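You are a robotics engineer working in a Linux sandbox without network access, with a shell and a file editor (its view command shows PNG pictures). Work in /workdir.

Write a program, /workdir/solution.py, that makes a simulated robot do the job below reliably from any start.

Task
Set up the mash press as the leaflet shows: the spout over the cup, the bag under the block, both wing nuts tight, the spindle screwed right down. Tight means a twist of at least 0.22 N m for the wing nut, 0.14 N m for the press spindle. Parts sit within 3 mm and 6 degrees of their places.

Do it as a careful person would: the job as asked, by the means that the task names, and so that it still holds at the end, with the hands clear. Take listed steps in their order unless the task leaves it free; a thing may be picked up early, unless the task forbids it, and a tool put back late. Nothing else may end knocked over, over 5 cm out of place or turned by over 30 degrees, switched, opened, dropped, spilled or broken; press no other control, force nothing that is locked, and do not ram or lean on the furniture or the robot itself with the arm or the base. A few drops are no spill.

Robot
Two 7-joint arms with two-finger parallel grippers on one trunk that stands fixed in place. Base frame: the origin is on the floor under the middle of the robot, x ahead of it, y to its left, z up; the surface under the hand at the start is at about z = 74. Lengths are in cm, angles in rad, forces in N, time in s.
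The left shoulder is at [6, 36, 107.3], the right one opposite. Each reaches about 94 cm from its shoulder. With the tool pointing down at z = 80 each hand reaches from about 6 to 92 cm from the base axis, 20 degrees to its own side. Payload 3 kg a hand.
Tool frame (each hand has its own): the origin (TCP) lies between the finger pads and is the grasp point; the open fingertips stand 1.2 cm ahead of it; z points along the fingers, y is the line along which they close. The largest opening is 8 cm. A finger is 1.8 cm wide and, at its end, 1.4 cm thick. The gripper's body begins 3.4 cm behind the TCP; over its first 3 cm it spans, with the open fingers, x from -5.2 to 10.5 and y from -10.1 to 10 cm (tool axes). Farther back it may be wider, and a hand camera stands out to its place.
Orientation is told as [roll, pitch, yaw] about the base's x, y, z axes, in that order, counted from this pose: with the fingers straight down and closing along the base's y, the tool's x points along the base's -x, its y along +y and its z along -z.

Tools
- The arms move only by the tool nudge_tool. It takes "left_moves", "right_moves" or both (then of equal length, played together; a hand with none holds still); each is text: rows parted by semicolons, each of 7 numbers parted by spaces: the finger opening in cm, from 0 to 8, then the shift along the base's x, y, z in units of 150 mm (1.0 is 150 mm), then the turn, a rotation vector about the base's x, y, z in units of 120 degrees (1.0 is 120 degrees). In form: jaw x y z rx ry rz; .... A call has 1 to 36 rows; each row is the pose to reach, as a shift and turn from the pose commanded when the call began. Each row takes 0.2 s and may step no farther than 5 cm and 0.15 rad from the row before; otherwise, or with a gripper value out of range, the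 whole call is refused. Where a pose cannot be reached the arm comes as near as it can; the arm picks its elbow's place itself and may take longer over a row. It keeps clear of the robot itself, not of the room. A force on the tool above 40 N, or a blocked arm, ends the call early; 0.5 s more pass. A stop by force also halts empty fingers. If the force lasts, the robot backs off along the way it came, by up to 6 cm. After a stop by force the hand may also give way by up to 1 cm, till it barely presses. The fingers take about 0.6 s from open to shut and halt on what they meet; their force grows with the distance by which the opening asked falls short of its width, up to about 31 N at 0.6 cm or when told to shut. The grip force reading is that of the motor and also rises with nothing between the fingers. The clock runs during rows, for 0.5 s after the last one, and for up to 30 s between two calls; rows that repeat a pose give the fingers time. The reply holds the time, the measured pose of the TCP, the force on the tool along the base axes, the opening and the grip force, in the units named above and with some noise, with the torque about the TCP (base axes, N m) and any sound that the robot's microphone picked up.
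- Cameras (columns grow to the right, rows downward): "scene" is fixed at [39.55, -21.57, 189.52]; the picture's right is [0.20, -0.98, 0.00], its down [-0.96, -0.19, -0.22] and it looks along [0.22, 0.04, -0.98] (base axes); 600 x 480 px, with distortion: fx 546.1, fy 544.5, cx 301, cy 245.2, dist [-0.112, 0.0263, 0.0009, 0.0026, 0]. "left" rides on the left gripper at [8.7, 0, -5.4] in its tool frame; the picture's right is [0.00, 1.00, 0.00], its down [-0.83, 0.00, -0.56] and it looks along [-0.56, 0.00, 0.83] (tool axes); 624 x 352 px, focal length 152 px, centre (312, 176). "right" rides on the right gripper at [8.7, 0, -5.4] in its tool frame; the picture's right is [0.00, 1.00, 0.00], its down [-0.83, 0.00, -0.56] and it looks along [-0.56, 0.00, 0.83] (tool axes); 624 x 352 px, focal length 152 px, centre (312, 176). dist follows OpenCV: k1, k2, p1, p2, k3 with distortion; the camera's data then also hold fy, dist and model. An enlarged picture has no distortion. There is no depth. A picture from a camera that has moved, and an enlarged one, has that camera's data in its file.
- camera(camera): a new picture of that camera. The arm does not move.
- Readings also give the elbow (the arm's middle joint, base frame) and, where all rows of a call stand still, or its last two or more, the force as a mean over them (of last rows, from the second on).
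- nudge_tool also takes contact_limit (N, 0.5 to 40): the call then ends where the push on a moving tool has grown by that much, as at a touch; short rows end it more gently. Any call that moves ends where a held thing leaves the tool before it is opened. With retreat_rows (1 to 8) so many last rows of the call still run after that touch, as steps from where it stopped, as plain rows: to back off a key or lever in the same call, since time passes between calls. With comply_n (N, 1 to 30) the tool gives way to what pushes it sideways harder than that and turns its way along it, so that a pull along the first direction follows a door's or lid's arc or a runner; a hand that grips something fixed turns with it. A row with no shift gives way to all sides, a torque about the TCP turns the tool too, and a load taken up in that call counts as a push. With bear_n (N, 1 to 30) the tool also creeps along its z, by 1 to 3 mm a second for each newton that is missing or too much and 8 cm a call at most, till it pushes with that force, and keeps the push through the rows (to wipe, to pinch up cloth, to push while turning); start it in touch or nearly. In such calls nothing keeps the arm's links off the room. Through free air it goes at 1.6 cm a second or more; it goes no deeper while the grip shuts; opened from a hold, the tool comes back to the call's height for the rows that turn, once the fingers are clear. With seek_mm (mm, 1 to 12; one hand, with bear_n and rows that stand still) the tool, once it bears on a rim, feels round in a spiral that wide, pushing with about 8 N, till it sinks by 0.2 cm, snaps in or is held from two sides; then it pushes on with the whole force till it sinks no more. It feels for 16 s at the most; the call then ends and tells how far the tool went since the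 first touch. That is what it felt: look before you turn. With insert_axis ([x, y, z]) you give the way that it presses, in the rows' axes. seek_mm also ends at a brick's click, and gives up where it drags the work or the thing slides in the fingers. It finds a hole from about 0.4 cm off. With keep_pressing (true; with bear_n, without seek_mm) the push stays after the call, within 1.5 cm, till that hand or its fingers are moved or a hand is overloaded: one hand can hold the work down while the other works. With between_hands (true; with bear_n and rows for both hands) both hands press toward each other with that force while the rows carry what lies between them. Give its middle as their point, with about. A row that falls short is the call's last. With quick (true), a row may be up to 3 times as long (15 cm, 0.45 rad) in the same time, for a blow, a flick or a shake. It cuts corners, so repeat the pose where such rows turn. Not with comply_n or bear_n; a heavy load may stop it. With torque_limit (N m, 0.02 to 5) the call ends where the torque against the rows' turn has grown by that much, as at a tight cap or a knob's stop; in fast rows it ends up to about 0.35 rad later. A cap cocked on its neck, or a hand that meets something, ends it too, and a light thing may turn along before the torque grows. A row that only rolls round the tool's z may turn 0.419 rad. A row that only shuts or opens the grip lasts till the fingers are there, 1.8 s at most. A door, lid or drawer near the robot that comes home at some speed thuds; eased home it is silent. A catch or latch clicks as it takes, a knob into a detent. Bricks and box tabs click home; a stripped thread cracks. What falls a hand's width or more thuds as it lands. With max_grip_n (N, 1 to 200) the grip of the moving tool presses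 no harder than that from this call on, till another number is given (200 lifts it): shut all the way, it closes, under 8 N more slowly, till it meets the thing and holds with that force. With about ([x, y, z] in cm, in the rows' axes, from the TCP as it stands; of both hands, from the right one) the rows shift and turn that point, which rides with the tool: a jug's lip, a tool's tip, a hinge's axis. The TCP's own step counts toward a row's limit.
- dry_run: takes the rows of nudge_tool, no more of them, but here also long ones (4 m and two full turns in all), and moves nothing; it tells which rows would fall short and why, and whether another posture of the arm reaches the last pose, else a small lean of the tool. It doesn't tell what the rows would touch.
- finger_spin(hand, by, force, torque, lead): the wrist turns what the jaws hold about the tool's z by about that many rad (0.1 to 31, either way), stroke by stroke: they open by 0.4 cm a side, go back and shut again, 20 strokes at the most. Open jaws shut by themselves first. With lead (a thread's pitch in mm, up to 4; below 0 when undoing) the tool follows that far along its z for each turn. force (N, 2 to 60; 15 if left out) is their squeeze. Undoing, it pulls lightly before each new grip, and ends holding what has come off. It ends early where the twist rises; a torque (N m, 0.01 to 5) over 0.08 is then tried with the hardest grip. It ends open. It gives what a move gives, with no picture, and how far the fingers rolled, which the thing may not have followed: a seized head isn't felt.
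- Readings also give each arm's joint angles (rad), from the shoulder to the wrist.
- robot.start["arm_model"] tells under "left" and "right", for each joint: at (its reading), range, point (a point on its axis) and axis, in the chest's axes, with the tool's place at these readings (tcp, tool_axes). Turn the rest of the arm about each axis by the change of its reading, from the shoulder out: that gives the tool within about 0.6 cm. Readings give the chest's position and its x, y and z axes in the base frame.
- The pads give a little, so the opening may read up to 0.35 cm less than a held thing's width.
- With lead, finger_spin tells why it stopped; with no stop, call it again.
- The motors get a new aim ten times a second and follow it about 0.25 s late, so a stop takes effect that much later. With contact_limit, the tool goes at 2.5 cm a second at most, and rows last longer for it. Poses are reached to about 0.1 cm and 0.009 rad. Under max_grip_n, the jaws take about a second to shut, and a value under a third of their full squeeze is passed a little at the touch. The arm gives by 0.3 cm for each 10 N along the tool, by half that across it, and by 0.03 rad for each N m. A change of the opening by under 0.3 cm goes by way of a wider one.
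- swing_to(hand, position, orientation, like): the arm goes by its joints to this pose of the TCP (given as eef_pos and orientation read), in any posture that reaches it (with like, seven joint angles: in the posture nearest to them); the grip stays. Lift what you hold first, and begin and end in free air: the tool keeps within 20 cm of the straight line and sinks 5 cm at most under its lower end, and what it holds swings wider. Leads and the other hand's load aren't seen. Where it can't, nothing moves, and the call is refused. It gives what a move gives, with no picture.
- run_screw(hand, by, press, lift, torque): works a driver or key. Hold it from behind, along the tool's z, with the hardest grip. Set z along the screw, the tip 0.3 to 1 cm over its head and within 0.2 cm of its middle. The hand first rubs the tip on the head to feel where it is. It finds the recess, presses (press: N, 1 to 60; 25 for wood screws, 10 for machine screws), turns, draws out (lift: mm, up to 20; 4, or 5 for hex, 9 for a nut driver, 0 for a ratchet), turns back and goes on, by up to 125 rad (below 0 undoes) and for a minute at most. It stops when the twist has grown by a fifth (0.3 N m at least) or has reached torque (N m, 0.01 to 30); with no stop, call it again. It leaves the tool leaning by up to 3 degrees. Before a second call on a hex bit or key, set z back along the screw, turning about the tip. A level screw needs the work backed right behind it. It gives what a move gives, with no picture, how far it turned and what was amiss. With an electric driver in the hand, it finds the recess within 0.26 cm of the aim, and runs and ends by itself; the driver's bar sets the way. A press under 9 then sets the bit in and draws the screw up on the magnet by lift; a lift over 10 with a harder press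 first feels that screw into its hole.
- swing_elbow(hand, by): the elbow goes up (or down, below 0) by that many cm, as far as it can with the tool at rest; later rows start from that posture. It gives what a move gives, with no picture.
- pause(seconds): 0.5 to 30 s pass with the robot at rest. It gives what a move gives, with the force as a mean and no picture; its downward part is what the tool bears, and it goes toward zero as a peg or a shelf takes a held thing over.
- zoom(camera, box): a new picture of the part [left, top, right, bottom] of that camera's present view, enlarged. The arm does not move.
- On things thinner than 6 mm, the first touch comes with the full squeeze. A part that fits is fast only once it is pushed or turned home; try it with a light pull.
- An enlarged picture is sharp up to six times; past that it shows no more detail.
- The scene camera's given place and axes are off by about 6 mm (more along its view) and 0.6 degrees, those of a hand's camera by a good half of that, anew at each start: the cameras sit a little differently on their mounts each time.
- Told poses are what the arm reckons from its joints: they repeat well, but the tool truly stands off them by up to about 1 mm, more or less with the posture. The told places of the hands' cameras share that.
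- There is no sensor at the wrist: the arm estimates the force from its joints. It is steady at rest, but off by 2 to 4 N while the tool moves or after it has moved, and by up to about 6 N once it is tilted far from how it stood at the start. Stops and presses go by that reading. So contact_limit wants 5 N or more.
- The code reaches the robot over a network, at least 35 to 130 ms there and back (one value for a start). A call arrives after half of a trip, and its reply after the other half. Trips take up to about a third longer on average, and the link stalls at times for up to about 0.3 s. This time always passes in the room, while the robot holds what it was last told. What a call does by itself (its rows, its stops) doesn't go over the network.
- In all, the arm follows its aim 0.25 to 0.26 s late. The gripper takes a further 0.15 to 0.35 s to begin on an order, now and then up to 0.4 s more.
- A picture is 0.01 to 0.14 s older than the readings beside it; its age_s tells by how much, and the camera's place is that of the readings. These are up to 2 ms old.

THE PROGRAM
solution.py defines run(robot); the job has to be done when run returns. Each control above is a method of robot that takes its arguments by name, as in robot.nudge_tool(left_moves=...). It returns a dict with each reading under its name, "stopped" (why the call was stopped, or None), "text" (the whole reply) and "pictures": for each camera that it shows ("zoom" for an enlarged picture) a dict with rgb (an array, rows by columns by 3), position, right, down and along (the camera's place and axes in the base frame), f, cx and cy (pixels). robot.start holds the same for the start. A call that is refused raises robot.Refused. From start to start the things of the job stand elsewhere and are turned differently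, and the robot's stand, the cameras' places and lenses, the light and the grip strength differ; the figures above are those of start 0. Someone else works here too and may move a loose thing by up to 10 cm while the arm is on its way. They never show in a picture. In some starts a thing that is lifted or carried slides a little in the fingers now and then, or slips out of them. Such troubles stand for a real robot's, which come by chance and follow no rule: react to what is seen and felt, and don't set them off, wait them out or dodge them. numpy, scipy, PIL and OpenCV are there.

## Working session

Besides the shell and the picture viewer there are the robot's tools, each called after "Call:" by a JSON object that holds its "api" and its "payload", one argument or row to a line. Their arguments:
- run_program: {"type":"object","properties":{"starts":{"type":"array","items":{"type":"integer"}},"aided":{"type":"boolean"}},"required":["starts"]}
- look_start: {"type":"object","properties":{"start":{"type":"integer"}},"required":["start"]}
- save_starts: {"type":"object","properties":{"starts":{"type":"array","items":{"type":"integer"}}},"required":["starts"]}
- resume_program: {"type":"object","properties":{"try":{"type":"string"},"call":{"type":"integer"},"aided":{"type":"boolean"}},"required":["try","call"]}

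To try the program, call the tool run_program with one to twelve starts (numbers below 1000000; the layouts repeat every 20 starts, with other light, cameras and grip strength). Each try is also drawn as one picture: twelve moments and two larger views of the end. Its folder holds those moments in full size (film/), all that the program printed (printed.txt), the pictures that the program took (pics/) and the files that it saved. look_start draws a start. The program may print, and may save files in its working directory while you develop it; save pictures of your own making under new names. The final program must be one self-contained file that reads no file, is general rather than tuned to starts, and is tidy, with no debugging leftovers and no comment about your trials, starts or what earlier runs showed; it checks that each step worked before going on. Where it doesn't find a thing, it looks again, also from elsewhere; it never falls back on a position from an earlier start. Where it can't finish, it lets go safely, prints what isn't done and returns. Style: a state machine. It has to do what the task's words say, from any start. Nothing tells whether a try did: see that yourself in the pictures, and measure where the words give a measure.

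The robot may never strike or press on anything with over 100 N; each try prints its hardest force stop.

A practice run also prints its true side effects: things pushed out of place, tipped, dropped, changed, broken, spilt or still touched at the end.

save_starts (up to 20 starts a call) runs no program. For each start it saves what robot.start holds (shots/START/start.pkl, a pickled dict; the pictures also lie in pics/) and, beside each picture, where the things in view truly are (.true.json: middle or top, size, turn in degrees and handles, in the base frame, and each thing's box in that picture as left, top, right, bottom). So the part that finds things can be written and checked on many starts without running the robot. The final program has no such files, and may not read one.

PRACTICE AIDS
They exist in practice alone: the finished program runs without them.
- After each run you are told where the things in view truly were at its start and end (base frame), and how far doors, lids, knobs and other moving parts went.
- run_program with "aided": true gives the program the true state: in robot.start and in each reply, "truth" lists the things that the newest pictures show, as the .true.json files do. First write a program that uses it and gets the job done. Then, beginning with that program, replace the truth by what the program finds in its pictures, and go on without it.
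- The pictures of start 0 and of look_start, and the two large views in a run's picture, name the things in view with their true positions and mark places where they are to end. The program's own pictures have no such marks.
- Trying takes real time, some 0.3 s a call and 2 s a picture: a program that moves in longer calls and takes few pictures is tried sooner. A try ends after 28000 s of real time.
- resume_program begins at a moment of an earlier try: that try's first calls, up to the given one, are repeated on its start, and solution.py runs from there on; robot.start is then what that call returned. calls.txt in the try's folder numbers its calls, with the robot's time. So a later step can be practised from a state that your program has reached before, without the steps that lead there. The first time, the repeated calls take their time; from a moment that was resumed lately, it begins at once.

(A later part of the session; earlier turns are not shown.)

```bash
cd /workdir && cat src/00_head.py src/10_geometry.py src/20_shapes.py src/25_things.py
```

```text
"""Sets up the mash press: cup, pan, barrel, bag, block, beam, two wing nuts, spindle.

The hand cameras find the parts by colour and outline. The right hand builds the press; a part
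that it cannot take directly is first set down nearer by either hand. Lengths are in cm, angles
in rad, forces in N, torques in N m. Poses are 4 x 4 matrices in the base frame.
"""
from dataclasses import dataclass, field, replace
from enum import Enum
from functools import lru_cache
from itertools import product

import cv2
import numpy as np
from scipy import ndimage
from scipy.spatial import ConvexHull, cKDTree
from scipy.spatial.transform import Rotation

TABLE = 74.0
PI = np.pi
UP = np.array([0.0, 0.0, 1.0])


# ------------------------------------------------------------------------------------ geometry

def pose(x=0.0, y=0.0, z=0.0, turn=(0.0, 0.0, 0.0)):
    """A pose from a place and a rotation vector."""
    matrix = np.eye(4)
    matrix[:3, :3] = cv2.Rodrigues(np.array(turn, float))[0]
    matrix[:3, 3] = x, y, z
    return matrix


def yawed(yaw, x=0.0, y=0.0, z=0.0):
    return pose(x, y, z, (0.0, 0.0, yaw))


def inverse(matrix):
    return np.linalg.inv(matrix)


def carry(matrix, points):
    return np.asarray(points) @ matrix[:3, :3].T + matrix[:3, 3]


def carry_each(matrices, points):
    return points @ matrices[:, :3, :3].transpose(0, 2, 1) + matrices[:, None, :3, 3]


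def turned_about(point, turn):
    return pose(*point, turn) @ pose(*-np.asarray(point))


def unit(vectors):
    return vectors / (np.linalg.norm(vectors, axis=-1, keepdims=True) + 1e-9)


def cross(a, b):
    return np.array([a[1] * b[2] - a[2] * b[1], a[2] * b[0] - a[0] * b[2], a[0] * b[1] - a[1] * b[0]])


def wrap(angle, period=2 * PI):
    return (angle + period / 2) % period - period / 2


def yaw_of(matrix):
    return np.arctan2(matrix[1, 0], matrix[0, 0])


def tilt_of(matrix):
    return np.arccos(np.clip(matrix[..., 2, 2], -1, 1))


FINGERS_DOWN = np.diag([-1.0, 1.0, -1.0, 1.0])


def stance_at(x, y, z, yaw=0.0, pitch=0.0):
    """A stance is a tool pose as (x, y, z, yaw, lean about x, lean about y).

    Its yaw is not wrapped, as the wrist is not. A pitch leans it about the line of closing.
    """
    return np.array([x, y, z, yaw, -pitch * np.sin(yaw), pitch * np.cos(yaw)])


def tool_pose(stance):
    return pose(*stance[:3], (*stance[4:], 0.0)) @ yawed(stance[3]) @ FINGERS_DOWN


def stance_of(tool, near_yaw):
    """The stance of a tool pose, with the yaw that lies nearest to near_yaw."""
    turned = tool @ FINGERS_DOWN
    yaw = np.arctan2(turned[1, 0] - turned[0, 1], turned[0, 0] + turned[1, 1])
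    lean = unit(np.array([-turned[1, 2], turned[0, 2]])) * tilt_of(turned)
    return np.array([*tool[:3, 3], near_yaw + wrap(yaw - near_yaw), *lean])


def lean_of(stance):
    return np.hypot(*stance[4:])


def between(stances, step, turn):
    """Stances along straight lines through the given ones, at most step and turn apart."""
    rows = []
    for start, goal in zip(stances, stances[1:]):
        change = goal - start
        count = max(np.linalg.norm(change[:3]) / step, (abs(change[3]) + lean_of(change)) / turn, 1)
        rows += [start + change * share for share in spaced(0, 1, 1 / count)[1:]]
    return rows


def shifted(stance, x=0.0, y=0.0, z=0.0, yaw=0.0):
    return stance + (x, y, z, yaw, 0.0, 0.0)


def spaced(low, high, step):
    return np.linspace(low, high, max(2, int(np.ceil(abs(high - low) / step - 1e-6)) + 1))


def centred(low, high, step):
    """Middles of equal pieces of a stretch, none longer than step."""
    ends = spaced(low, high, step)
    return (ends[1:] + ends[:-1]) / 2


# -------------------------------------------------------------------------------------- shapes

SKIN = 0.004


class Prism:
    """A convex polygon, its corners counter-clockwise, drawn out along the z of its frame."""

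    def __init__(self, corners, zs, colour=None, frame=np.eye(4)):
        corners = np.array(corners, float)
        middle = (corners.min(axis=0) + corners.max(axis=0)) / 2
        self.frame = frame @ pose(*middle, np.mean(zs))
        self.corners = corners - middle
        self.half = np.r_[self.corners.max(axis=0), np.ptp(zs) / 2]
        self.sides = np.roll(corners, -1, axis=0) - corners
        outward = unit(self.sides)[:, ::-1] * (1, -1)
        self.normals = np.vstack([np.c_[outward, np.zeros(len(corners))], UP, -UP])
        self.offsets = np.r_[(outward * self.corners).sum(axis=1), self.half[2], self.half[2]]
        self.colour = colour

    def distance(self, points):
        return (self.normals @ points.T - self.offsets[:, None]).max(axis=0)

    def blocks(self, starts, ways):
        """Which of the stretches from starts to starts + ways pass through it."""
        rates = self.normals @ ways.T + 1e-9
        shares = (self.offsets[:, None] - SKIN - self.normals @ starts.T) / rates
        return (np.where(rates < 0, shares, 0).max(axis=0).clip(min=0)
                < np.where(rates > 0, shares, 1).min(axis=0).clip(max=1))

    def outline(self, eye, step):
        """Points on the edges, and the directions in which the edges run."""
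        rise = 2 * self.half[2] * UP
        for corner, side in zip(self.corners, self.sides):
            low, side = np.r_[corner, -self.half[2]], np.r_[side, 0.0]
            for start, way in ((low, side), (low + rise, side), (low, rise)):
                shares = centred(0, 1, step / np.linalg.norm(way))
                yield start + shares[:, None] * way, np.tile(way, (len(shares), 1))

    def skin(self, step):
        xs, ys, zs = (centred(-half, half, step) for half in self.half)
        ends = np.array(list(product(xs, ys, (-self.half[2], self.half[2]))))
        yield ends[self.distance(ends) < SKIN]
        for corner, side in zip(self.corners, self.sides):
            shares = centred(0, 1, step / np.linalg.norm(side))
            yield np.array([[*(corner + share * side), z] for share, z in product(shares, zs)])


def box(xs, ys, zs, colour=None):
    (x0, x1), (y0, y1) = xs, ys
    return Prism([(x0, y0), (x1, y0), (x1, y1), (x0, y1)], zs, colour)


class Tube:
    """A cylinder or cone along the z of its frame; hollow if it has a wall."""

    def __init__(self, radii, zs, colour=None, frame=np.eye(4), wall=None):
        self.frame = frame @ pose(z=np.mean(zs))
        self.radii = np.resize(radii, 2).astype(float)
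        self.half = np.array([self.radii.max(), self.radii.max(), np.ptp(zs) / 2])
        self.slope = (self.radii[1] - self.radii[0]) / np.ptp(zs)
        self.colour, self.wall = colour, wall

    def radius(self, z):
        return np.interp(z, (-self.half[2], self.half[2]), self.radii)

    def distance(self, points):
        radial = np.hypot(points[:, 0], points[:, 1]) - self.radius(points[:, 2])
        if self.wall:
            radial = np.abs(radial + self.wall / 2) - self.wall / 2
        return np.maximum(radial, np.abs(points[:, 2]) - self.half[2])

    def passage(self, starts, ways, inset):
        """Where the stretches enter and leave the endless cone, taken thinner by inset."""
        radius = self.radii.mean() - inset + self.slope * starts[:, 2]
        growth = self.slope * ways[:, 2]
        a = np.maximum(ways[:, 0] ** 2 + ways[:, 1] ** 2 - growth ** 2, 1e-6)
        b = starts[:, 0] * ways[:, 0] + starts[:, 1] * ways[:, 1] - radius * growth
        c = starts[:, 0] ** 2 + starts[:, 1] ** 2 - radius ** 2
        root = np.sqrt(np.maximum(b * b - a * c, 0))
        return (-b - root) / a, (-b + root) / a

    def blocks(self, starts, ways):
        rates = ways[:, 2] + 1e-9
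        middle, spread = -starts[:, 2] / rates, (self.half[2] - SKIN) / np.abs(rates)
        enter, leave = self.passage(starts, ways, SKIN)
        first = np.maximum(middle - spread, enter).clip(min=0)
        last = np.minimum(middle + spread, leave).clip(max=1)
        if not self.wall:
            return first < last
        enter, leave = self.passage(starts, ways, self.wall - SKIN)
        return (first < last) & ((first < enter) | (last > leave))

    @staticmethod
    def circle(radius, z, step):
        angles = centred(0, 2 * PI, min(step / radius, 0.7))
        cos, sin = np.cos(angles), np.sin(angles)
        return np.c_[radius * cos, radius * sin, z + 0 * cos], np.c_[-sin, cos, 0 * cos]

    def outline(self, eye, step):
        low, high = -self.half[2], self.half[2]
        for z, inset in product((low, high), {0, self.wall or 0}):
            yield self.circle(self.radius(z) - inset, z, step)
        cosine = (self.radii.mean() + self.slope * eye[2]) / np.hypot(*eye[:2])
        if abs(cosine) < 1:
            zs = centred(low, high, step)
            for angle in np.arctan2(eye[1], eye[0]) + np.arccos(cosine) * np.array([-1, 1]):
                out = np.array([np.cos(angle), np.sin(angle), 0.0])
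                yield (self.radius(zs)[:, None] * out + zs[:, None] * UP,
                       np.tile(self.slope * out + UP, (len(zs), 1)))

    def skin(self, step):
        low, high = -self.half[2], self.half[2]
        for z, inset in product(centred(low, high, step), {0, self.wall or 0}):
            yield self.circle(self.radius(z) - inset, z, step)[0]
        for z in (low, high):
            for inset in centred(0, self.wall or self.radius(z), step):
                yield self.circle(self.radius(z) - inset, z, step)[0]


def placed(pieces, place=np.eye(4)):
    """Solids: pieces with the frames that they have where their thing stands."""
    return [(piece, place @ piece.frame) for piece in pieces]


def distance(solids, points):
    """Signed distance of the points from the nearest solid; a little short off its corners."""
    flat = points.reshape(-1, 3)
    nearest = np.full(len(flat), 99.0)
    for piece, frame in solids:
        nearest = np.minimum(nearest, piece.distance((flat - frame[:3, 3]) @ frame[:3, :3]))
    return nearest.reshape(points.shape[:-1])


def near_line(solids, points, eye):
    """Those of the solids that may lie between the points and the eye."""
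    middle = points.mean(axis=0)
    centres = np.array([frame[:3, 3] for _, frame in solids]) - eye
    sizes = np.linalg.norm([piece.half for piece, _ in solids], axis=1)
    shares = (centres @ (middle - eye) / np.sum((middle - eye) ** 2)).clip(0, 1)
    gaps = np.linalg.norm(centres - shares[:, None] * (middle - eye), axis=1) - sizes
    return [solids[k] for k in np.flatnonzero(gaps < np.linalg.norm(points - middle, axis=1).max())]


def hidden(solids, points, eye):
    """Which points the solids hide from the eye."""
    blocked = np.zeros(len(points), bool)
    if len(points) and solids:
        for piece, frame in near_line(solids, points, eye):
            starts = (points - frame[:3, 3]) @ frame[:3, :3]
            blocked |= piece.blocks(starts, (eye - points) @ frame[:3, :3])
    return blocked


def outline(solids, eye, step):
    """Points on the edges and contours of the solids, and the directions in which these run."""
    points, ways = [], []
    for piece, frame in solids:
        for run, along in piece.outline((eye - frame[:3, 3]) @ frame[:3, :3], step):
            points.append(carry(frame, run))
            ways.append(unit(along) @ frame[:3, :3].T)
    return np.concatenate(points), np.concatenate(ways)


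def skin(pieces, step):
    """Points on a thing's surface, with the colour of each."""
    runs = [(carry(piece.frame, run), piece.colour) for piece in pieces for run in piece.skin(step)]
    points = np.concatenate([run for run, _ in runs])
    colours = np.concatenate([[colour] * len(run) for run, colour in runs])
    outer = distance(placed(pieces), points) > -SKIN
    return points[outer], colours[outer]


# -------------------------------------------------------------------------------------- things
# Each thing has its origin at the middle of its foot and stands as it does in the finished
# press, whose cup lies towards -x and whose posts stand along y.

BED = 4.5
SHOULDER = 16.0
STUD_TIP = 19.55
POST = 7.8
RING = -10.0

PRESS = [
    box((-6.4, 6.4), (-10.0, 10.0), (0.6, BED), "walnut"),
    box((-6.4, 6.4), (-12.1, 12.1), (0.0, 0.6), "walnut"),
    box((-13.5, -6.4), (-3.9, 3.9), (0.0, 0.6), "walnut"),
    Tube(2.7, (0.6, 1.1), None, pose(RING), wall=0.45),
    *[Tube(0.35, (BED, 5.2), None, pose(x, y)) for x, y in product((-4.2, 4.2), repeat=2)],
    *[Tube(0.8, (BED, SHOULDER), None, pose(y=y)) for y in (-POST, POST)],
    *[Tube(0.4, (SHOULDER, STUD_TIP), None, pose(y=y)) for y in (-POST, POST)],
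]
CUP = [Tube((2.1, 2.4), (0.0, 3.6), "blue", wall=0.2), Tube(2.0, (0.0, 0.25), "blue")]
PAN = [
    Tube(5.5, (0.0, 1.75), "white", wall=0.36),
    Tube(5.55, (1.75, 2.0), "navy", wall=0.46),
    Tube(5.2, (0.0, 0.3), "white"),
    Tube(2.89, (0.3, 1.0), "white"),
    Tube(0.55, (5.4, 8.9), "white", pose(z=0.83, turn=(0, -PI / 2, 0))),
]
BARREL = [Tube(3.5, (0.0, 6.5), "steel", wall=0.3)]
BAG = [Tube((2.35, 2.85), (0.0, 0.9), "cream"), Tube(2.85, (0.9, 3.9), "cream"),
       Tube((2.85, 2.55), (3.9, 5.1), "cream")]
BLOCK = [Tube(3.1, (0.0, 2.1), "pine"), Tube(1.4, (2.1, 3.5), "brass")]
BEAM = [
    box((-1.8, 1.8), (-9.8, 9.8), (0.0, 2.0), "pine"),
    Tube(1.5, (2.0, 2.8), "brass", wall=0.8),
    *[Tube(0.45, (2.0, 2.01), None, pose(y=y)) for y in (-POST, POST)],
]
WING = [(0.75, 0.2), (1.35, 0.45), (2.1, 1.7), (1.95, 2.35), (1.35, 2.35), (0.75, 1.2)]
NUT = [
    Tube(0.95, (0.0, 1.2), "brass", wall=0.5),
    *[Prism(WING, (-0.18, 0.18), "brass", yawed(yaw) @ pose(turn=(PI / 2, 0, 0))) for yaw in (0, PI)],
]
SPINDLE = [Tube(0.5, (0.1, 3.2), "steel"), Tube(0.58, (3.2, 8.42), "steel"),
           Tube(2.37, (8.42, 9.98), "red")]

LEAFLET = [Prism([(0.0, 0.0), (15.2, 0.0), (15.2, 26.4)], (-21.0, 21.0), "paper",
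                 pose(turn=(PI / 2, 0, 0)))]
HOLDER = [box((-3.5, 3.5), (-3.5, 3.5), (0.0, 3.6), "pine")]
STONES = [[Tube(5.2, (0.0, 2.6), colour, wall=2.2), Tube(1.1, (0.0, 5.0))]
          for colour in ("chalk", "clay")]


def gripper(opening):
    """The hand in its tool frame: two fingers of three pieces each, then its body and camera."""
    finger = (0.0, 1.4, (-0.5, 1.2)), (0.2, 2.1, (-1.6, -0.5)), (0.8, 2.6, (-3.4, -1.6))
    return [
        *[box((-0.9, 0.9), sorted(side * (opening / 2 + y) for y in (inner, outer)), zs)
          for side, (inner, outer, zs) in product((-1, 1), finger)],
        box((-2.2, 2.2), (-10.2, 10.2), (-6.0, -3.4)),
        box((-3.2, 3.2), (-10.2, 10.2), (-10.4, -6.0)),
        box((-5.2, -2.9), (-1.6, 1.6), (-8.2, -3.8)),
        box((3.2, 9.0), (-1.3, 1.3), (-10.4, -7.0)),
        box((7.0, 10.9), (-1.3, 1.3), (-8.1, -4.5)),
    ]


@dataclass(eq=False)
class Hold:
    """A way to grip a thing: the pads close along the x of this frame, at its origin."""
    frame: np.ndarray
    width: float
    opening: float
    force: float = 200.0
    seats: bool = True          # whether the thing can go to its seat in this hold
    skews: tuple = (0.0,)       # turns of the fingers that the thing follows as they shut
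    back: float = 0.0           # how far the pads stay short of the origin
    floor: float = 0.0          # the height above the table that the fingertips stay over
    by_tips: bool = False       # whether it lies so low that the pads' corners take it, closing level
    risk: float = 0.0

    def __post_init__(self):
        self.gripper = gripper(self.opening)


def all_round(height, *figures, **options):
    return [Hold(yawed(yaw, z=height), *figures, **options) for yaw in np.arange(12) * PI / 12]


def end_to_end(height, length, y=0.0, **options):
    """A hold that closes along the thing's z, for when it lies on its side."""
    return Hold(pose(y=y, z=height, turn=(0, PI / 2, 0)), length, min(length + 2.2, 8.0),
                seats=False, risk=0.4, **options)


# How far a thing may shift along and turn about x, y and z while its outline is fitted.
FIXED = (0.0, 0.0, 0.0, 0.0, 0.0, 0.0)
SLIDING = (3.0, 3.0, 0.0, 0.0, 0.0, 0.0)
ON_TABLE = (3.0, 3.0, 0.0, 0.0, 0.0, 1.0)
IN_FINGERS = (0.3, 0.1, 0.3, 0.05, 0.15, 0.05)
IN_SEAT = (0.5, 0.5, 0.5, 0.05, 0.05, 0.3)
LOOSE = (1.0, 1.0, 1.0, 0.3, 0.3, 0.3)


@dataclass
class Accent:
    """A thin line on a thing that tells apart poses in which its body looks much the same."""
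    points: np.ndarray
    tone: int                   # the one in which it exceeds what is beside it
    width: float
    alike: np.ndarray


SPOUT = Accent(np.outer(spaced(6.0, 8.6, 0.2), (-1, 0, 0)) + 0.9 * UP, 2, 0.3,
               np.array([yawed(yaw) for yaw in centred(-PI, PI, 0.015)]))
STRING = Accent(Tube.circle(2.85, 3.9, 0.5)[0], 0, 0.15, np.array([
    turned_about(2.55 * UP, tilt * np.array([np.cos(way), np.sin(way), 0.0]))
    for tilt in centred(0, PI, 0.07) for way in centred(0, 2 * PI, 0.07 / np.sin(tilt))]))


@dataclass
class Kind:
    """A kind of thing: its shape, what it is found by and how it is held."""
    pieces: list
    mark: object                # a piece whose colour stands out
    period: float = 0.0         # the turn about its z within which it is looked for; 0 if round
    holds: list = ()
    tints: tuple = ()           # all the colours by which it differs from the table
    accent: Accent = None
    rest: np.ndarray = field(default_factory=pose)      # how it lies on the table

    def __post_init__(self):
        self.size = max(2 * piece.half.max() for piece in self.pieces)
        self.skin, self.colours = skin(self.pieces, min(self.size / 9, 1.2))
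        self.cloud = np.concatenate([skin(self.pieces, 0.6)[0],
                                     outline(placed(self.pieces), np.full(3, 99.0), 0.4)[0]])
        self.marked = [self.mark, *(piece for piece in self.pieces if piece.colour == self.mark.colour)]
        step = max(self.size / 14, 0.25)
        runs = map(spaced, self.skin.min(axis=0) - 1, self.skin.max(axis=0) + 1, [step] * 3)
        around = np.array(list(product(*runs)))
        gaps = distance(placed(self.marked), around)
        self.halo = around[(gaps > 0.35) & (gaps < 0.35 + step)]
        self.halo_and_skin = np.vstack([self.halo, self.skin])

    def period_at(self, place):
        return self.period if abs(place[2, 2]) > 0.995 else 2 * PI

    def yaws(self, place):
        """The turns about the vertical to try for a thing that is tilted like this place."""
        period = self.period_at(place)
        return centred(-period / 2, period / 2, min(0.2, 1.2 / self.size)) if period else [0.0]

    def tipped(self, place):
        """By how much it is tilted from the way in which it rests."""
        return tilt_of(place) - tilt_of(self.rest)

    def rests(self, place):
        return abs(self.tipped(place)) < 0.13 and abs(place[2, 3] - TABLE - self.rest[2, 3]) < 0.45

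    def settled(self, place):
        """A measured pose with a round thing's x made level, and made to rest if it all but does."""
        if not self.period:
            place = place @ yawed(np.arctan2(-place[2, 0], place[2, 1]))
        return yawed(yaw_of(place), *place[:2, 3], TABLE) @ self.rest if self.rests(place) else place


KINDS = {
    "press": Kind(PRESS, box((-6.4, 6.4), (-10.0, 10.0), (BED - 0.6, BED), "walnut"), 2 * PI),
    "leaflet": Kind(LEAFLET, box((0.0, 0.9), (-21.0, 21.0), (0.0, 0.6), "paper"), 0.4),
    "new stone": Kind(STONES[0], STONES[0][0]),
    "old stone": Kind(STONES[1], STONES[1][0]),
    "holder": Kind(HOLDER, HOLDER[0], PI / 2),
    "cup": Kind(CUP, Tube(2.2, (2.0, 3.6), "blue"), 0, [
        *all_round(2.7, 4.64, 6.4, 12),
        *all_round(1.5, 4.45, 6.4, 12, seats=False, risk=0.1),
        end_to_end(1.8, 3.6, force=12, back=1.8)], ("blue",)),
    "pan": Kind(PAN, PAN[1], 2 * PI, [
        Hold(yawed(yaw) @ pose(-5.32, z=1.8), 0.38, 1.5, risk=0.15 * abs(yaw))
        for yaw in spaced(-PI, PI, PI / 9)[1:] if abs(yaw) > 0.1], ("bright", "cream", "navy"), SPOUT),
    "barrel": Kind(BARREL, Tube(3.0, (6.0, 6.5), "dark"), 0, [
        *all_round(5.6, 7.0, 8.0),
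        *all_round(3.8, 7.0, 8.0, seats=False, back=0.6, risk=0.1),
        end_to_end(3.25, 6.5, back=3.0)], ("dim", "dark")),
    "bag": Kind(BAG, Tube(2.7, (4.0, 5.2), "cream"), 0, [
        *all_round(4.4, 5.6, 7.6, 6),
        *all_round(3.0, 5.6, 7.6, 6, seats=False, back=0.3, risk=0.1),
        end_to_end(2.55, 5.1, force=6, back=1.0)], ("cream",), STRING),
    "block": Kind(BLOCK, Tube(3.1, (1.6, 2.1), "pine"), 0, [
        *all_round(3.55, 2.73, 4.5, floor=2.1),
        *all_round(1.4, 6.15, 7.6, seats=False, back=0.4),
        end_to_end(1.75, 3.5, back=0.8)], ("pine", "brass")),
    "beam": Kind(BEAM, BEAM[0], PI, [
        Hold(pose(z=1.6), 3.57, 5.4),
        *[Hold(pose(y=y, z=1.6), 3.57, 5.4, seats=False, risk=0.1 * abs(y) - 0.3)
          for y in (-8.8, -6.0, -3.5, 3.5, 6.0, 8.8)],
        *[end_to_end(1.0, 2.0, y, back=0.6) for y in (-6.0, -3.0, 3.0, 6.0)]], ("pine", "brass")),
    "nut": Kind(NUT, Tube(0.95, (0.6, 1.4), "brass"), PI, [
        Hold(yawed(PI / 2, z=1.5), 1.8, 3.8),
        *[Hold(yawed(PI / 2 + yaw, z=1.5), 1.8, 4.4, seats=False) for yaw in (-0.4, 0.4)],
        Hold(pose(z=1.8), 4.1, 5.8, seats=False, skews=(0.0, -0.15, 0.15), floor=-0.2, by_tips=True),
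        end_to_end(0.8, 1.5)], ("brass",)),
    "spindle": Kind(SPINDLE, SPINDLE[2], 0, [
        Hold(pose(z=9.2), 4.55, 6.8),
        *[Hold(yawed(spin, z=9.2), 4.55, 6.4, seats=False, skews=(0.0, -0.2, 0.2), risk=0.3)
          for spin in (-0.3, 0.3)],
        *[Hold(yawed(spin, z=z), 1.25, 3.2, seats=False, skews=(0.0, -0.3, 0.3, -0.55, 0.55))
          for z, spin in product((2.2, 4.2, 6.2), (0.0, -0.3, 0.3))],
        *[end_to_end(9.2, 1.56, skews=(0.0, -0.3, 0.3), back=back) for back in (2.0, 2.4)]],
        ("red",), rest=pose(z=0.63, turn=(np.radians(80), 0, 0))),
}
```

```bash
cd /workdir && cat src/30_view.py
```

```text
# -------------------------------------------------------------------------------------- vision

# Redness, yellowness and lightness against the table's grey: usual values and their spread.
COLOURS = {
    "blue": ((-0.65, -0.40, -0.5), (0.30, 0.16, 0.9)),
    "navy": ((-0.05, -0.22, -0.2), (0.07, 0.09, 0.6)),
    "red": ((0.90, 0.03, -0.5), (0.28, 0.12, 0.9)),
    "brass": ((0.26, 0.90, -0.3), (0.12, 0.30, 0.9)),
    "pine": ((0.20, 0.33, -0.1), (0.06, 0.09, 0.7)),
    "walnut": ((0.30, 0.17, -0.5), (0.10, 0.08, 0.6)),
    "cream": ((0.05, 0.14, 0.1), (0.04, 0.045, 0.45)),
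    "white": ((0.01, 0.02, 0.35), (0.05, 0.06, 0.35)),
    "steel": ((0.00, -0.01, -0.5), (0.05, 0.06, 0.6)),
    "dark": ((0.00, -0.01, -1.3), (0.07, 0.07, 0.45)),
    "dim": ((0.00, 0.00, -0.75), (0.05, 0.06, 0.35)),
    "bright": ((0.02, 0.04, 0.45), (0.05, 0.08, 0.13)),
    "paper": ((0.01, 0.005, 0.42), (0.04, 0.04, 0.14)),
    "chalk": ((0.04, 0.075, 0.38), (0.035, 0.04, 0.17)),
    "clay": ((0.20, 0.18, -0.1), (0.05, 0.05, 0.5)),
}


def sample(image, pixels):
    """Values of an image between its pixels; 0 outside."""
    flat = pixels.reshape(-1, 2).astype(np.float32).clip(-1e4, 1e4)
    padded = np.resize(flat, (len(flat) // 1024 + 1, 1024, 2))
    values = cv2.remap(image, padded, None, cv2.INTER_LINEAR).reshape(-1, *image.shape[2:])
    return values[:len(flat)].reshape(*pixels.shape[:-1], *image.shape[2:])


class View:
    """One picture of a hand camera."""

    def __init__(self, picture, hand):
        self.hand, self.tool = hand, hand.tool
        self.fingers = placed(gripper(hand.width)[:7], self.tool)
        self.rgb = picture["rgb"]
        self.focal = picture["f"]
        self.centre = np.array([picture["cx"], picture["cy"]]) - 0.5
        axes = np.array([picture[name] for name in ("right", "down", "along")]).T
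        self.told = pose(*picture["position"], Rotation.from_matrix(axes).as_rotvec())

    @property
    def camera(self):
        return self.told @ self.hand.mount

    def project(self, points, camera=None):
        camera = self.camera if camera is None else camera
        local = (points - camera[:3, 3]) @ camera[:3, :3]
        return self.centre + self.focal * local[..., :2] / np.maximum(local[..., 2:], 0.01)

    def scale(self, point):
        """Pixels for each cm at that point."""
        return self.focal / max((point - self.camera[:3, 3]) @ self.camera[:3, 2], 1.0)

    def frames(self, points):
        pixels = self.project(points)
        return np.all((pixels > 3) & (pixels < np.array(self.rgb.shape[1::-1]) - 4), axis=-1)

    def sees(self, points, screens=()):
        inside = self.frames(points)
        inside[inside] = ~hidden([*screens, *self.fingers], points[inside], self.camera[:3, 3])
        return inside

    @lru_cache(12)
    def tones(self):
        logs = np.log(cv2.GaussianBlur(np.float32(self.rgb), (0, 0), 0.8) / self.hand.white + 0.05)
        tones = logs @ np.array([[1, 0, 1 / 3], [-1, 1, 1 / 3], [0, -1, 1 / 3]])
        return np.float16(np.minimum(tones, (9.0, 9.0, 0.45)))

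    @lru_cache(24)
    def likeness(self, colour):
        """How well each pixel fits the colour, from 0 to 1."""
        usual, spread = np.float32(COLOURS[colour])
        misfit = (((self.tones() - usual) / spread) ** 2).sum(axis=-1)
        return np.exp(-(misfit / 4) ** 2)

    @lru_cache(12)
    def tinted(self, colours):
        """How well each pixel fits any of the colours, with thin gaps closed."""
        best = np.max([self.likeness(colour) for colour in colours], axis=0)
        return cv2.morphologyEx(best, cv2.MORPH_CLOSE, np.ones((5, 5)))

    @lru_cache(20)
    def edges(self, blur):
        """The direction and the strength of the change at each pixel."""
        rgb = np.float32(self.rgb)
        level = cv2.GaussianBlur(rgb.mean(axis=2), (0, 0), 5 * blur) + 25
        slopes = np.gradient(cv2.GaussianBlur(rgb, (0, 0), blur * 0.9), axis=(0, 1))
        dy, dx = np.array(slopes) * (blur / level)[..., None]
        return np.dstack([(dx * dx - dy * dy).mean(2), (2 * dx * dy).mean(2)])

    def contrast(self, pixels, normals, blur):
        """How strongly the picture changes across, and not along, lines with these normals."""
        tensor = sample(self.edges(round(blur * 2) / 2), pixels)
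        x, y = normals[..., 0], normals[..., 1]
        return np.sqrt(np.maximum(tensor[..., 0] * (x * x - y * y) + tensor[..., 1] * 2 * x * y, 0))


def sureness(contrast):
    return contrast ** 2 / (contrast ** 2 + 0.025 ** 2)


class Trace:
    """The outline that a thing would have in a view, and the edges found near it."""

    def __init__(self, view, kind, place, screens):
        self.view = view
        solids = placed(kind.pieces, place)
        self.scale = view.scale((place @ kind.mark.frame)[:3, 3])
        self.blur = max(1.0, 0.035 * self.scale)
        points, ways = outline(solids, view.camera[:3, 3], kind.size / 28)
        seen = view.sees(points, [*solids, *screens])
        points, ways = points[seen], ways[seen]
        self.points = carry(inverse(place), points)
        self.pixels = view.project(points)
        self.normals = unit(view.project(points + 0.01 * ways) - self.pixels)[:, ::-1] * (1, -1)

    def agreement(self, shifts=np.zeros((1, 2)), blur=1.0):
        """The share of the outline that lies on edges, for each shift of it in the picture."""
        pixels = self.pixels + shifts[:, None]
        return sureness(self.view.contrast(pixels, self.normals, blur * self.blur)).mean(axis=1)

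    def slide(self, slack):
        """Shifts the whole outline by up to slack cm to where it fits best."""
        for blur in (2.0, 1.0):
            run = spaced(-slack * self.scale, slack * self.scale, blur * self.blur)
            shifts = np.array(list(product(run, run)))
            self.pixels = self.pixels + shifts[np.argmax(self.agreement(shifts, blur))]
            slack = 2.5 * self.blur / self.scale

    def snap(self, reach):
        """Moves each point to the clearest edge within reach cm across the outline."""
        reach = max(reach * self.scale, 1.8 * self.blur)
        run = spaced(-reach, reach, self.blur / 2)
        pixels = self.pixels[:, None] + run[:, None] * self.normals[:, None]
        profile = self.view.contrast(pixels, self.normals[:, None], self.blur)
        before, middle, after = profile[:, :-2], profile[:, 1:-1], profile[:, 2:]
        merit = np.where((middle >= before) & (middle > after), middle, 0)
        best = np.argmax(merit * np.exp(-(run[1:-1] / reach) ** 2), axis=1)[:, None]
        before, middle, after, merit = (np.take_along_axis(values, best, 1)[:, 0]
                                        for values in (before, middle, after, merit))
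        between = (after - before) / np.maximum(4 * middle - 2 * before - 2 * after, 1e-9)
        across = run[1:-1][best[:, 0]] + between.clip(-0.5, 0.5) * (run[1] - run[0])
        self.pixels = self.pixels + across[:, None] * self.normals
        self.weights = sureness(merit)

    def misfit(self, place, mount):
        pixels = self.view.project(carry(place, self.points), self.view.told @ mount)
        return ((pixels - self.pixels) * self.normals).sum(axis=1) / self.blur


def traces(views, kind, place, screens):
    found = [Trace(view, kind, place, screens) for view in views]
    return [trace for trace in found if len(trace.points) >= 12]


def refine(views, kind, start, screens=(), slack=0.5, play=ON_TABLE, frame=None, mount_of=None):
    """Fits a thing's outline to the pictures and returns its pose.

    play tells how far it may shift along and turn about the axes of frame. With mount_of, the
    seat of that hand's camera is fitted along with it.
    """
    frame = pose(*start[:3, 3]) if frame is None else frame
    spread = np.r_[play, np.array([0.4, 0.4, 0.4, 0.008, 0.008, 0.008]) * bool(mount_of)]
    free = np.flatnonzero(spread)
    prior, values = 1 / spread[free] ** 2, np.zeros(12)
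    if mount_of:
        values[6:] = *mount_of.mount[:3, 3], *cv2.Rodrigues(mount_of.mount[:3, :3])[0][:, 0]
    held = inverse(frame) @ start

    def place_at(values):
        return frame @ pose(*values[:3], values[3:6]) @ held

    def misfits(values):
        place, mount = place_at(values), pose(*values[6:9], values[9:])
        return np.concatenate([
            trace.misfit(place, mount if trace.view.hand is mount_of else trace.view.hand.mount)
            for trace in found])

    for reach in (0.3, 0.2, 0.1, 0.1):
        found = traces(views, kind, place_at(values), screens)
        if not found:
            break
        for trace in found:
            if slack:
                trace.slide(slack)
            trace.snap(reach)
        slack = 0
        trust = np.concatenate([trace.weights * 60 / (len(trace.points) + 40) for trace in found])
        misfit = rest = misfits(values)
        slopes = np.array([(misfits(values + 1e-5 * np.eye(12)[k]) - misfit) / 1e-5 for k in free])
        for softness in (3.0, 1.5, 0.7):
            weighted = slopes * trust / (1 + (rest / (softness + 3 * np.median(abs(rest)))) ** 2)
            change = np.linalg.solve(weighted @ slopes.T + np.diag(prior),
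                                     weighted @ misfit + prior * values[free])
            rest = misfit - change @ slopes
        values[free] -= change
        if mount_of:
            mount_of.mount = pose(*values[6:9], values[9:])
    return place_at(values)


def colour_match(views, kind, place, screens=()):
    """The share of a thing's visible surface that has its colours, each colour counting alike."""
    points = carry(place, kind.skin)
    solids = [*placed(kind.pieces, place), *screens]
    shares = {colour: [] for colour in kind.colours if colour}
    for view in views:
        seen, pixels = view.sees(points, solids), view.project(points)
        for colour, values in shares.items():
            values.extend(sample(view.likeness(colour), pixels[seen & (kind.colours == colour)]))
    return np.mean([np.mean(values) for values in shares.values() if values] or [0.0])


def spill(views, kind, place, screens):
    """How much of a thing's marking colour shows just outside its outline."""
    points, values = carry(place, kind.halo), [0.0]
    for view in views:
        eye = view.camera[:3, 3]
        beside = ~hidden(placed(kind.marked, place), eye + 4 * (points - eye), eye)
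        pixels = view.project(points[beside & view.sees(points, screens)])
        values.extend(sample(view.likeness(kind.mark.colour), pixels))
    return np.mean(values)


def edge_match(views, kind, place, screens, slack=0.0):
    """The share of a thing's outline that lies on edges, if it may be off by slack cm."""
    shares, counts = [0.0], [1]
    for trace in traces(views, kind, place, screens):
        run = np.unique(np.linspace(-slack, slack, 5)) * trace.scale
        shares.append(trace.agreement(np.array(list(product(run, run)))).max())
        counts.append(len(trace.points))
    return np.average(shares, weights=counts)


def belief(views, kind, place, screens=()):
    """How well a thing at this place explains the pictures, from 0 to 1."""
    scene = views, kind, place, screens
    return np.sqrt(edge_match(*scene) * colour_match(*scene)) * (1 - spill(*scene))


def likeliest(views, kind, places, screens, slack):
    """The one of these rough places that suits the pictures best."""
    return max(places, key=lambda place: edge_match(views, kind, place, screens, slack)
               * (colour_match(views, kind, place, screens) + 0.3))


def by_accent(views, kind, place, screens):
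    """Of the poses that look like this one, that in which the thing's accent shows best."""
    accent = kind.accent
    points, total = carry_each(place @ accent.alike, accent.points), 0.0
    for view in views:
        tone, width = np.float32(view.tones()[..., accent.tone]), accent.width * view.scale(place[:3, 3])
        ridges = cv2.GaussianBlur(tone, (0, 0), width) - cv2.GaussianBlur(tone, (0, 0), 3 * width)
        total += np.tanh(sample(ridges, view.project(points)) / 0.08) * view.sees(points, screens)
    return place @ accent.alike[np.argmax(np.sum(total, axis=1))] if views else place


def confirmed(views, kind, place, screens):
    """The belief in a fitted pose, and that pose, put right by the thing's accent if it has one."""
    if kind.accent and kind.rests(place):
        turned = by_accent(views, kind, place, screens)
        if abs(tilt_of(turned) - tilt_of(place)) > 0.5:
            return 0.0, place
        place = refine(views, kind, turned, screens, 0.0) if kind.period else place
    return belief(views, kind, place, screens), place


CELL = 0.4
MILL_SIDE = -66.0       # the y beyond which the table holds only the mill and its parts
GRID = np.stack(np.meshgrid(np.arange(28, 102, CELL), np.arange(-104, 44, CELL), indexing="ij"), -1)


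def from_above(views, colour, height, screens=()):
    """For each view: how the colour lies in the plane at that height; NaN where it is unseen."""
    points = np.dstack([GRID, np.full(GRID.shape[:2], TABLE + height)]).reshape(-1, 3)
    maps = []
    for view in views:
        values = sample(view.likeness(colour), view.project(points))
        maps.append(np.where(view.sees(points), values, np.nan).reshape(GRID.shape[:2]))
    taken = distance(screens, points).reshape(GRID.shape[:2]) < 0.3
    return np.where(taken, np.nan, maps)


def guesses(views, kind, screens):
    """Lists of poses, one for each spot where the kind's mark shows on the table."""
    x, y, height = (kind.rest @ kind.mark.frame)[:3, 3]
    maps = from_above(views, kind.mark.colour, height, screens)
    shown = (np.nansum(maps, axis=0) + 0.03) / (np.isfinite(maps).sum(axis=0) + 0.3)
    count = int(np.linalg.norm(kind.mark.half) / CELL) + 5
    run = np.arange(-count, count + 1) * CELL
    patch = np.stack(np.meshgrid(run, run, [height], indexing="ij"), -1)[:, :, 0]
    places, merits = [yawed(yaw) @ pose(-x, -y) @ kind.rest for yaw in kind.yaws(kind.rest)], []
    for place in places:
        gap = distance(placed([kind.mark], place), patch)
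        inside, around = gap < 0.1, (gap < 1.7) & (distance(placed(kind.marked, place), patch) > 0.7)
        kernel = inside / inside.sum() - 0.7 * around / around.sum()
        merits.append(cv2.filter2D(shown, -1, kernel, borderType=cv2.BORDER_CONSTANT))
    merits = np.array(merits)
    best = merits.max(axis=0)
    peaks = (best == ndimage.maximum_filter(best, 9)) & (best > max(0.08, 0.3 * best.max()))
    lists = []
    for i, j in sorted(np.argwhere(peaks), key=lambda cell: -best[tuple(cell)]):
        taken = [solid for earlier in lists for solid in placed([kind.mark], earlier[0])]
        if len(lists) < 8 and distance(taken, np.r_[GRID[i, j], TABLE + height]) > 1.5:
            lists.append([pose(*GRID[i, j], TABLE) @ places[k] for k in np.argsort(-merits[:, i, j])
                          if merits[k, i, j] > 0.8 * best[i, j]])
    return lists


def nearest_views(views, spot, screens, count):
    return sorted((view for view in views if view.sees(spot[None], screens)[0]),
                  key=lambda view: -view.scale(spot))[:count]


def search(views, kind, screens=()):
    """Where such a thing may rest on the table, as (belief, pose) pairs."""
    for places in guesses(views, kind, screens):
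        near = nearest_views(views, (places[0] @ kind.mark.frame)[:3, 3], screens, 4)
        if colour_match(near, kind, places[0], screens) < 0.15:
            continue
        for slack in (0.45, 0.0):
            place = likeliest(near[:3], kind, places, (), slack)
            place = refine(near, kind, place, screens, slack * (1 + 0.1 * kind.size))
            shift = pose(*(place @ kind.mark.frame)[:2, 3] - (places[0] @ kind.mark.frame)[:2, 3])
            places = [place] + [shift @ other for other in places]
        yield confirmed(near, kind, place, screens)


def filling(views, kind, points, screens):
    """How surely the points are filled with the kind's tints, by those views that can tell."""
    values = np.array([sample(view.tinted(kind.tints), view.project(points)) for view in views])
    framed = np.array([view.frames(points) for view in views])
    likely = (values > 0.3).sum(axis=0) >= np.maximum(0.4 * framed.sum(axis=0), 2)
    points, values = points[likely], values[:, likely]
    twins = [solid for solid in screens if solid[0].colour in (*kind.tints, *kind.colours, "paper")
             and solid[0].colour]
    for view, row in zip(views, values):
        eye = view.camera[:3, 3]
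        row[~view.sees(points, screens) | hidden(twins, eye + 4 * (points - eye), eye)] = 2.0
    lowest_three = np.sort(np.vstack([values, np.full(len(points), 2.0)]), axis=0)[:3]
    filled = np.zeros(len(likely), np.float32)
    filled[likely] = np.where(lowest_three > 1, 0.2, lowest_three).mean(axis=0) ** 2
    return filled


def lumps(views, kind, screens):
    """The middles of the largest lumps of the kind's tints that no known thing explains."""
    grid = GRID[:, GRID[0, :, 1] > MILL_SIDE][::2, ::2]
    layers = [np.dstack([grid, np.full(grid.shape[:2], z)]) for z in TABLE + np.arange(0.8, 22, 2 * CELL)]
    filled = np.array([filling(views, kind, layer.reshape(-1, 3), screens) for layer in layers])
    filled = filled.reshape(-1, *layers[0].shape[:2])
    labels, count = ndimage.label(filled > max(0.25, 0.45 * filled.max()), np.ones((3, 3, 3)))
    masses = ndimage.sum(filled ** 2, labels, range(1, count + 1))
    return [np.average(np.array(layers)[labels == k + 1], axis=0, weights=filled[labels == k + 1])
            for k in np.argsort(-masses)[:3]]


def climbs(views, kind, middle, screens):
    """Poses near the middle in which the thing fills out a lump, found by climbing from all round."""
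    body = kind.skin if "red" not in kind.tints else kind.skin[kind.colours == "red"]
    centre, faces = body.mean(axis=0), ConvexHull(body).equations
    shell = body + 0.8 * faces[np.argmax(body @ faces[:, :3].T + faces[:, 3], axis=1), :3]
    shell = shell[(shell @ faces[:, :3].T + faces[:, 3]).max(axis=1) > 0.5]
    run = np.arange(-3 - 0.7 * kind.size, 3 + 0.7 * kind.size, CELL)
    cube = middle + np.stack(np.meshgrid(run, run, run, indexing="ij"), -1).reshape(-1, 3)
    taken = (distance(screens, cube) < -0.2) | (cube[:, 2] < TABLE - 0.2)
    filled = np.zeros(len(cube))
    filled[~taken] = filling(views, kind, cube[~taken], screens)
    filled, taken = (np.float32(values).reshape(3 * [len(run)]) for values in (filled, taken))

    def mean_at(volume, places, points):
        cells = (carry_each(places, points[::len(points) // 120 + 1]) - middle - run[0]) / CELL
        return ndimage.map_coordinates(volume, cells.transpose(2, 0, 1), order=1).mean(axis=1)

    chance = np.random.default_rng(0)
    places, merits = np.array(400 * [pose(*middle - centre)]), np.full(400, -9.0)
    for stride in [9.0, *np.geomspace(1.0, 0.1, 50)]:
        moves = np.array(400 * [np.eye(4)])
        moves[:, :3, :3] = Rotation.from_rotvec(chance.normal(0, 0.3 * stride, (400, 3))).as_matrix()
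        moves[:, :3, 3] = chance.normal(0, 0.6 * min(stride, 1.0), (400, 3))
        tried = places @ pose(*centre) @ moves @ pose(*-centre)
        gains = (mean_at(filled, tried, body) - 0.7 * mean_at(filled, tried, shell)
                 - 2 * mean_at(taken, tried, kind.skin))
        places[gains > merits], merits = tried[gains > merits], np.maximum(gains, merits)
    distinct = []
    for place in places[np.argsort(-merits)]:
        points = carry(place, kind.skin)
        if len(distinct) < 10 and all(distance(placed(kind.pieces, other), points).max() > 0.5
                                      for other in distinct):
            distinct.append(place)
    return distinct


def hunt(views, kind, screens=()):
    """Where such a thing may lie in any way, also on other things, as (belief, pose) pairs."""
    for middle in lumps(views, kind, screens):
        near = nearest_views(views, middle, (), 5)
        for place in climbs(near, kind, middle, screens) if len(near) > 1 else ():
            for slack in (0.5, 0.0):
                place = by_accent(near, kind, place, screens) if kind.accent else place
                place = refine(near, kind, place, screens, slack, LOOSE,
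                               pose(*carry(place, kind.skin).mean(axis=0)))
            yield belief(near, kind, place, screens), place


def table_grey(views):
    """The colour in which a hand's camera shows the table."""
    points = np.array(list(product(range(40, 82), range(-50, 20), [TABLE])))
    return np.median(np.concatenate(
        [sample(view.rgb, view.project(points[view.sees(points)])) for view in views]), axis=0)
```

```bash
cd /workdir && cat src/40_arm.py src/50_scene.py
```

```text
# ---------------------------------------------------------------------------------------- arms

UPPER_ARM, FOREARM, FOREARM_KINK = 32.66, 39.28, 0.211
WRIST_BACK, WRIST_ASIDE, WRIST_MIDDLE = 20.7, 8.8, 0.785
ACROSS = 24.0           # how far a hand may go over to the side where the other one is parked
GIRTHS = np.array([4.6, 4.8, 4.8, 5.2, 5.6, 6.1, 5.6, 5.8, 6.5])


class Link:
    """The robot and its newest readings."""

    def __init__(self, robot):
        self.robot, self.reply = robot, robot.start

    def call(self, control, **arguments):
        try:
            self.reply = getattr(self.robot, control)(**arguments)
        except self.robot.Refused as refusal:
            print(f"{control} was refused: {refusal}")
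            self.reply = dict(self.reply, stopped="refused")
        return self.reply


class Hand:
    """One arm with its gripper and camera."""

    def __init__(self, link, side):
        self.link, self.side = link, side
        self.sign = 1 if side == "right" else -1
        start = link.robot.start
        self.shoulder = np.add(start["arm_model"][side]["point"][0], start["chest position"])
        self.jaw = min(8.0, self.width)
        self.aim = self.stance          # the stance last commanded, from which rows are counted
        self.mount = np.eye(4)
        self.white = None
        self.lens = View(start["pictures"][side], self)

    def reading(self, name):
        return np.array(self.link.reply[f"{self.side}_{name}"], float)

    @property
    def width(self):
        return float(self.reading("gripper_width"))

    @property
    def tool(self):
        turn = Rotation.from_euler("xyz", self.reading("orientation")).as_rotvec()
        return pose(*self.reading("eef_pos"), turn) @ FINGERS_DOWN

    @property
    def stance(self):
        tool = self.tool
        return stance_of(tool, self.bearing(tool) - self.sign * self.reading("joint angles")[6])

    def bearing(self, tool):
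        return np.arctan2(*(tool[:3, 3] - self.shoulder)[1::-1])

    def stance_for(self, tool):
        """The stance of a tool pose whose yaw lies well within the wrist's range."""
        return stance_of(tool, self.bearing(tool) + WRIST_MIDDLE * self.sign)

    def posture(self, stance):
        """With the elbow up: the joints' ease (below 0: out of range), and the middles of GIRTHS."""
        tool = tool_pose(stance)
        fingers = tool[:3, 2]
        back = tool[:3, 3] - WRIST_BACK * fingers
        hinge = unit(cross(UP, back - self.shoulder))
        for _ in range(4):
            outward = unit(cross(fingers, hinge))
            wrist = back - WRIST_ASIDE * outward
            reach = np.linalg.norm(wrist - self.shoulder)
            ahead = (wrist - self.shoulder) / reach
            left = unit(cross(UP, ahead))
            cosine = (FOREARM ** 2 + reach ** 2 - UPPER_ARM ** 2) / (2 * FOREARM * reach)
            dip = np.arccos(min(cosine, 1.0)) + FOREARM_KINK
            forearm = np.cos(dip) * ahead - np.sin(dip) * cross(ahead, left)
            normal = cross(forearm, fingers)
            hinge = unit(0.3 * hinge + 0.7 * unit(normal * np.sign(normal @ left) + 0.02 * left))
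        twist = np.arccos(min(hinge @ left, 1.0))
        bend = np.arctan2(normal @ hinge, forearm @ fingers)
        roll = stance[3] - self.bearing(tool)
        roll += wrap(np.arctan2(-tool[:3, 0] @ hinge, -tool[:3, 0] @ outward) - roll)
        ease = min((UPPER_ARM + FOREARM - reach) / 6, (reach - 23) / 8, bend + 0.4, 1.1 - twist,
                   2.75 - abs(roll - WRIST_MIDDLE * self.sign), (ACROSS - self.sign * stance[1]) / 6)
        links = [wrist - length * forearm + aside * hinge
                 for length, aside in ((0, 0), (0, 4), (0, 8), (8, 7), (16, 4), (24, 0))]
        return ease, np.array([back + 6 * fingers, back, (back + wrist) / 2, *links])

    def play(self, stances, **options):
        """Sends the stances as rows, in as many calls as it takes; tells why it stopped early."""
        for first in range(0, len(stances), 36):
            start, rows = tool_pose(self.aim), []
            for stance in stances[first:first + 36]:
                goal = tool_pose(stance)
                turn = Rotation.from_matrix(goal[:3, :3] @ start[:3, :3].T).as_rotvec()
                row = [self.jaw, *(goal - start)[:3, 3] / 15.0, *turn / np.radians(120)]
                rows.append(" ".join(f"{value:.5f}" for value in row))
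            reply = self.link.call("nudge_tool", **{f"{self.side}_moves": ";".join(rows)}, **options)
            self.aim = self.stance if reply["stopped"] else stance.copy()
            if reply["stopped"]:
                return reply["stopped"]
        return None

    def move(self, *stances, step=4.0, **options):
        """Goes through the stances in straight lines, then corrects its aim by where it got to."""
        stopped = self.play(between([self.aim, *stances], step, 0.13) + [stances[-1]], **options)
        self.aim += (self.stance - self.aim) * (0.3 if self.is_at(self.aim, 0.5) else 1.0)
        return stopped

    def feel_in(self):
        """Bears down and feels round in a spiral; tells whether the held thing sank into place."""
        stopped = self.play([self.aim] * 3, bear_n=8, seek_mm=7, insert_axis=[0, 0, -1])
        self.aim = self.stance
        return "sank" in (stopped or "")

    def lift_elbow(self):
        """Brings the elbow back over the line from shoulder to wrist, as posture() takes it to be."""
        tool = self.tool
        sideways = unit(cross(UP, carry(tool, -WRIST_BACK * UP) - self.shoulder))
        if abs((self.reading("elbow") - self.shoulder) @ sideways) > 2.5:
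            self.link.call("swing_elbow", hand=self.side, by=20)

    def unwind(self):
        """Turns the shoulder back to the middle of its range; the upper arm is to stand upright."""
        self.link.call("swing_to", hand=self.side, position=self.reading("eef_pos").tolist(),
                       orientation=self.reading("orientation").tolist(), like=[0, 0, 0, 2.1, 0, 1.2, 0])
        self.aim = self.stance

    def is_at(self, stance, within=0.3):
        error = self.stance - stance
        return np.linalg.norm(error[:3]) < within and np.abs(error[3:]).max() < 0.04

    def set_jaw(self, jaw, **options):
        self.jaw = jaw
        self.play([self.aim], **options)

    def holds(self, hold):
        if self.link.reply.get("stopped"):      # the fingers may still be closing on nothing
            self.link.call("pause", seconds=1.0)
        return abs(self.width - hold.width) < min(0.55, 0.6 * hold.width)

    def roll_to(self, stance, **options):
        """Turns the upright tool about its own axis, which may go in longer steps."""
        return self.play(between([self.aim, stance], 1.0, 0.35), **options)

    def twist(self):
        """The torque with which a gripped screw resists tightening, as a mean of readings at rest."""
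        readings = [self.reading("ft_torque")[2]]
        while len(readings) < 4 and np.mean(readings) > 0.3:
            self.link.call("pause", seconds=0.5)
            readings.append(self.reading("ft_torque")[2])
        return np.mean(readings)

    def look(self, points=None):
        """A picture, enlarged so that it just holds the points; without points, a wide one."""
        size = np.array(self.lens.rgb.shape[1::-1])
        middle, share = size * (0.5, 0.3125), 0.625
        if points is not None:
            pixels = self.lens.project(carry(self.lens.tool @ inverse(self.tool), points)).clip(0, size)
            low, high = pixels.min(axis=0), pixels.max(axis=0)
            share = np.clip(((high - low + 24) / size).max(), 0.25, 1.0)
            middle = ((low + high) / 2).clip(size * share / 2, size * (1 - share / 2))
        corners = np.rint([middle - size * share / 2, middle + size * share / 2])
        reply = self.link.robot.zoom(camera=self.side, box=[int(value) for value in corners.ravel()])
        return View(reply["pictures"]["zoom"], self)


# --------------------------------------------------------------------------------------- scene

CLEAR = 0.68    # the belief that leaves no doubt about how a thing lies,
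SURE = 0.5      # that which it takes to find one,
LIKELY = 0.35   # and that which confirms one where it is expected


@dataclass
class Thread:
    """How a part is screwed down."""
    pitch: float
    torque: float               # the reading to stop at, well above what counts as tight
    hold: Hold


NUT_THREAD = Thread(0.125, 0.6, Hold(yawed(PI / 2, z=1.6), 1.8, 5.5))
SPINDLE_THREAD = Thread(0.3, 0.45, Hold(pose(z=9.5), 4.55, 6.2, 20))


@dataclass(eq=False)
class Thing:
    """Something on the table. A part of the press also has a seat, in the press's frame."""
    name: str
    seat: np.ndarray = None
    guide: "Thing" = None       # what it is centred on
    mouth: float = 0.0          # this far above its seat it enters its guide
    caught: float = 0.0         # from this far above its seat it slides home by itself
    drop: float = 0.0           # this far above its seat it is let go at the latest
    thread: Thread = None
    place: np.ndarray = None
    tight: bool = False
    done: bool = False
    setbacks: int = 0
    failures: list = field(default_factory=list)    # tool poses that came to nothing

    @property
    def kind(self):
        return KINDS[self.name]

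    @property
    def keyed(self):
        """Whether it matters how it is turned in its seat."""
        return self.name in ("pan", "beam")

    @property
    def press_on(self):
        return 0.0 if self.name == "bag" else 0.3


class Scene:
    """All that is known to stand on the table."""

    def __init__(self):
        press = self.press = Thing("press", np.eye(4))
        barrel = Thing("barrel", pose(z=4.95), press, 0.6, 0.35)
        self.parts = [
            Thing("cup", pose(RING, z=0.6), press, 0.5, 0.3),
            Thing("pan", pose(z=BED), press, 0.7, 0.4),
            barrel,
            Thing("bag", pose(z=5.4), press, 6.1, 4.0, 3.4),
            Thing("block", pose(z=10.65), barrel, 0.85, 0.5),
            Thing("beam", pose(z=SHOULDER), press, 3.6, 3.25),
            *[Thing("nut", pose(y=y, z=18.0), press, 1.6, 1.2, 0.7, NUT_THREAD) for y in (-POST, POST)],
            Thing("spindle", pose(z=14.2), press, 4.6, 2.0, 1.2, SPINDLE_THREAD),
        ]
        others = [Thing(name) for name in ("leaflet", "leaflet", "new stone", "old stone", "holder")]
        self.things = [self.press, *others, *self.parts]

    def seat_of(self, part):
        """Where the part is to end: as in the leaflet, but centred on its guide as that stands."""
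        nominal = self.press.place @ part.guide.seat
        return pose(*(part.guide.place - nominal)[:2, 3]) @ self.press.place @ part.seat

    def known(self, *but):
        return [thing for thing in self.things if thing not in but and thing.place is not None]

    def solids(self, *but):
        return [solid for thing in self.known(*but) for solid in placed(thing.kind.pieces, thing.place)]

    def cloud(self, *but):
        return np.concatenate([carry(thing.place, thing.kind.cloud) for thing in self.known(*but)])

    def find(self, thing, views, least=SURE, enough=0.0):
        """Looks for the thing at rest and, unless the belief in that is enough, lying in any way."""
        others, thing.place = self.solids(thing), None
        best = least
        for finder, doubt in ((search, 0.0), (hunt, 0.04)):
            for merit, place in finder(views, thing.kind, others):
                overlap = np.mean(distance(others, carry(place, thing.kind.skin)) < 0.1)
                if merit - doubt > best and overlap < 0.25 and (thing.seat is None or place[1, 3] > MILL_SIDE):
                    best, thing.place = merit - doubt, thing.kind.settled(place)
            if best > enough:
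                break
        return thing.place is not None

    def find_all(self, views):
        """Large things go first, as they explain what would pass for small ones."""
        for thing in sorted(self.things, key=lambda thing: -thing.kind.size):
            if thing.place is None:
                self.find(thing, views)
        for part in self.parts:
            if part.place is None:
                self.find(part, views, enough=SURE)
```

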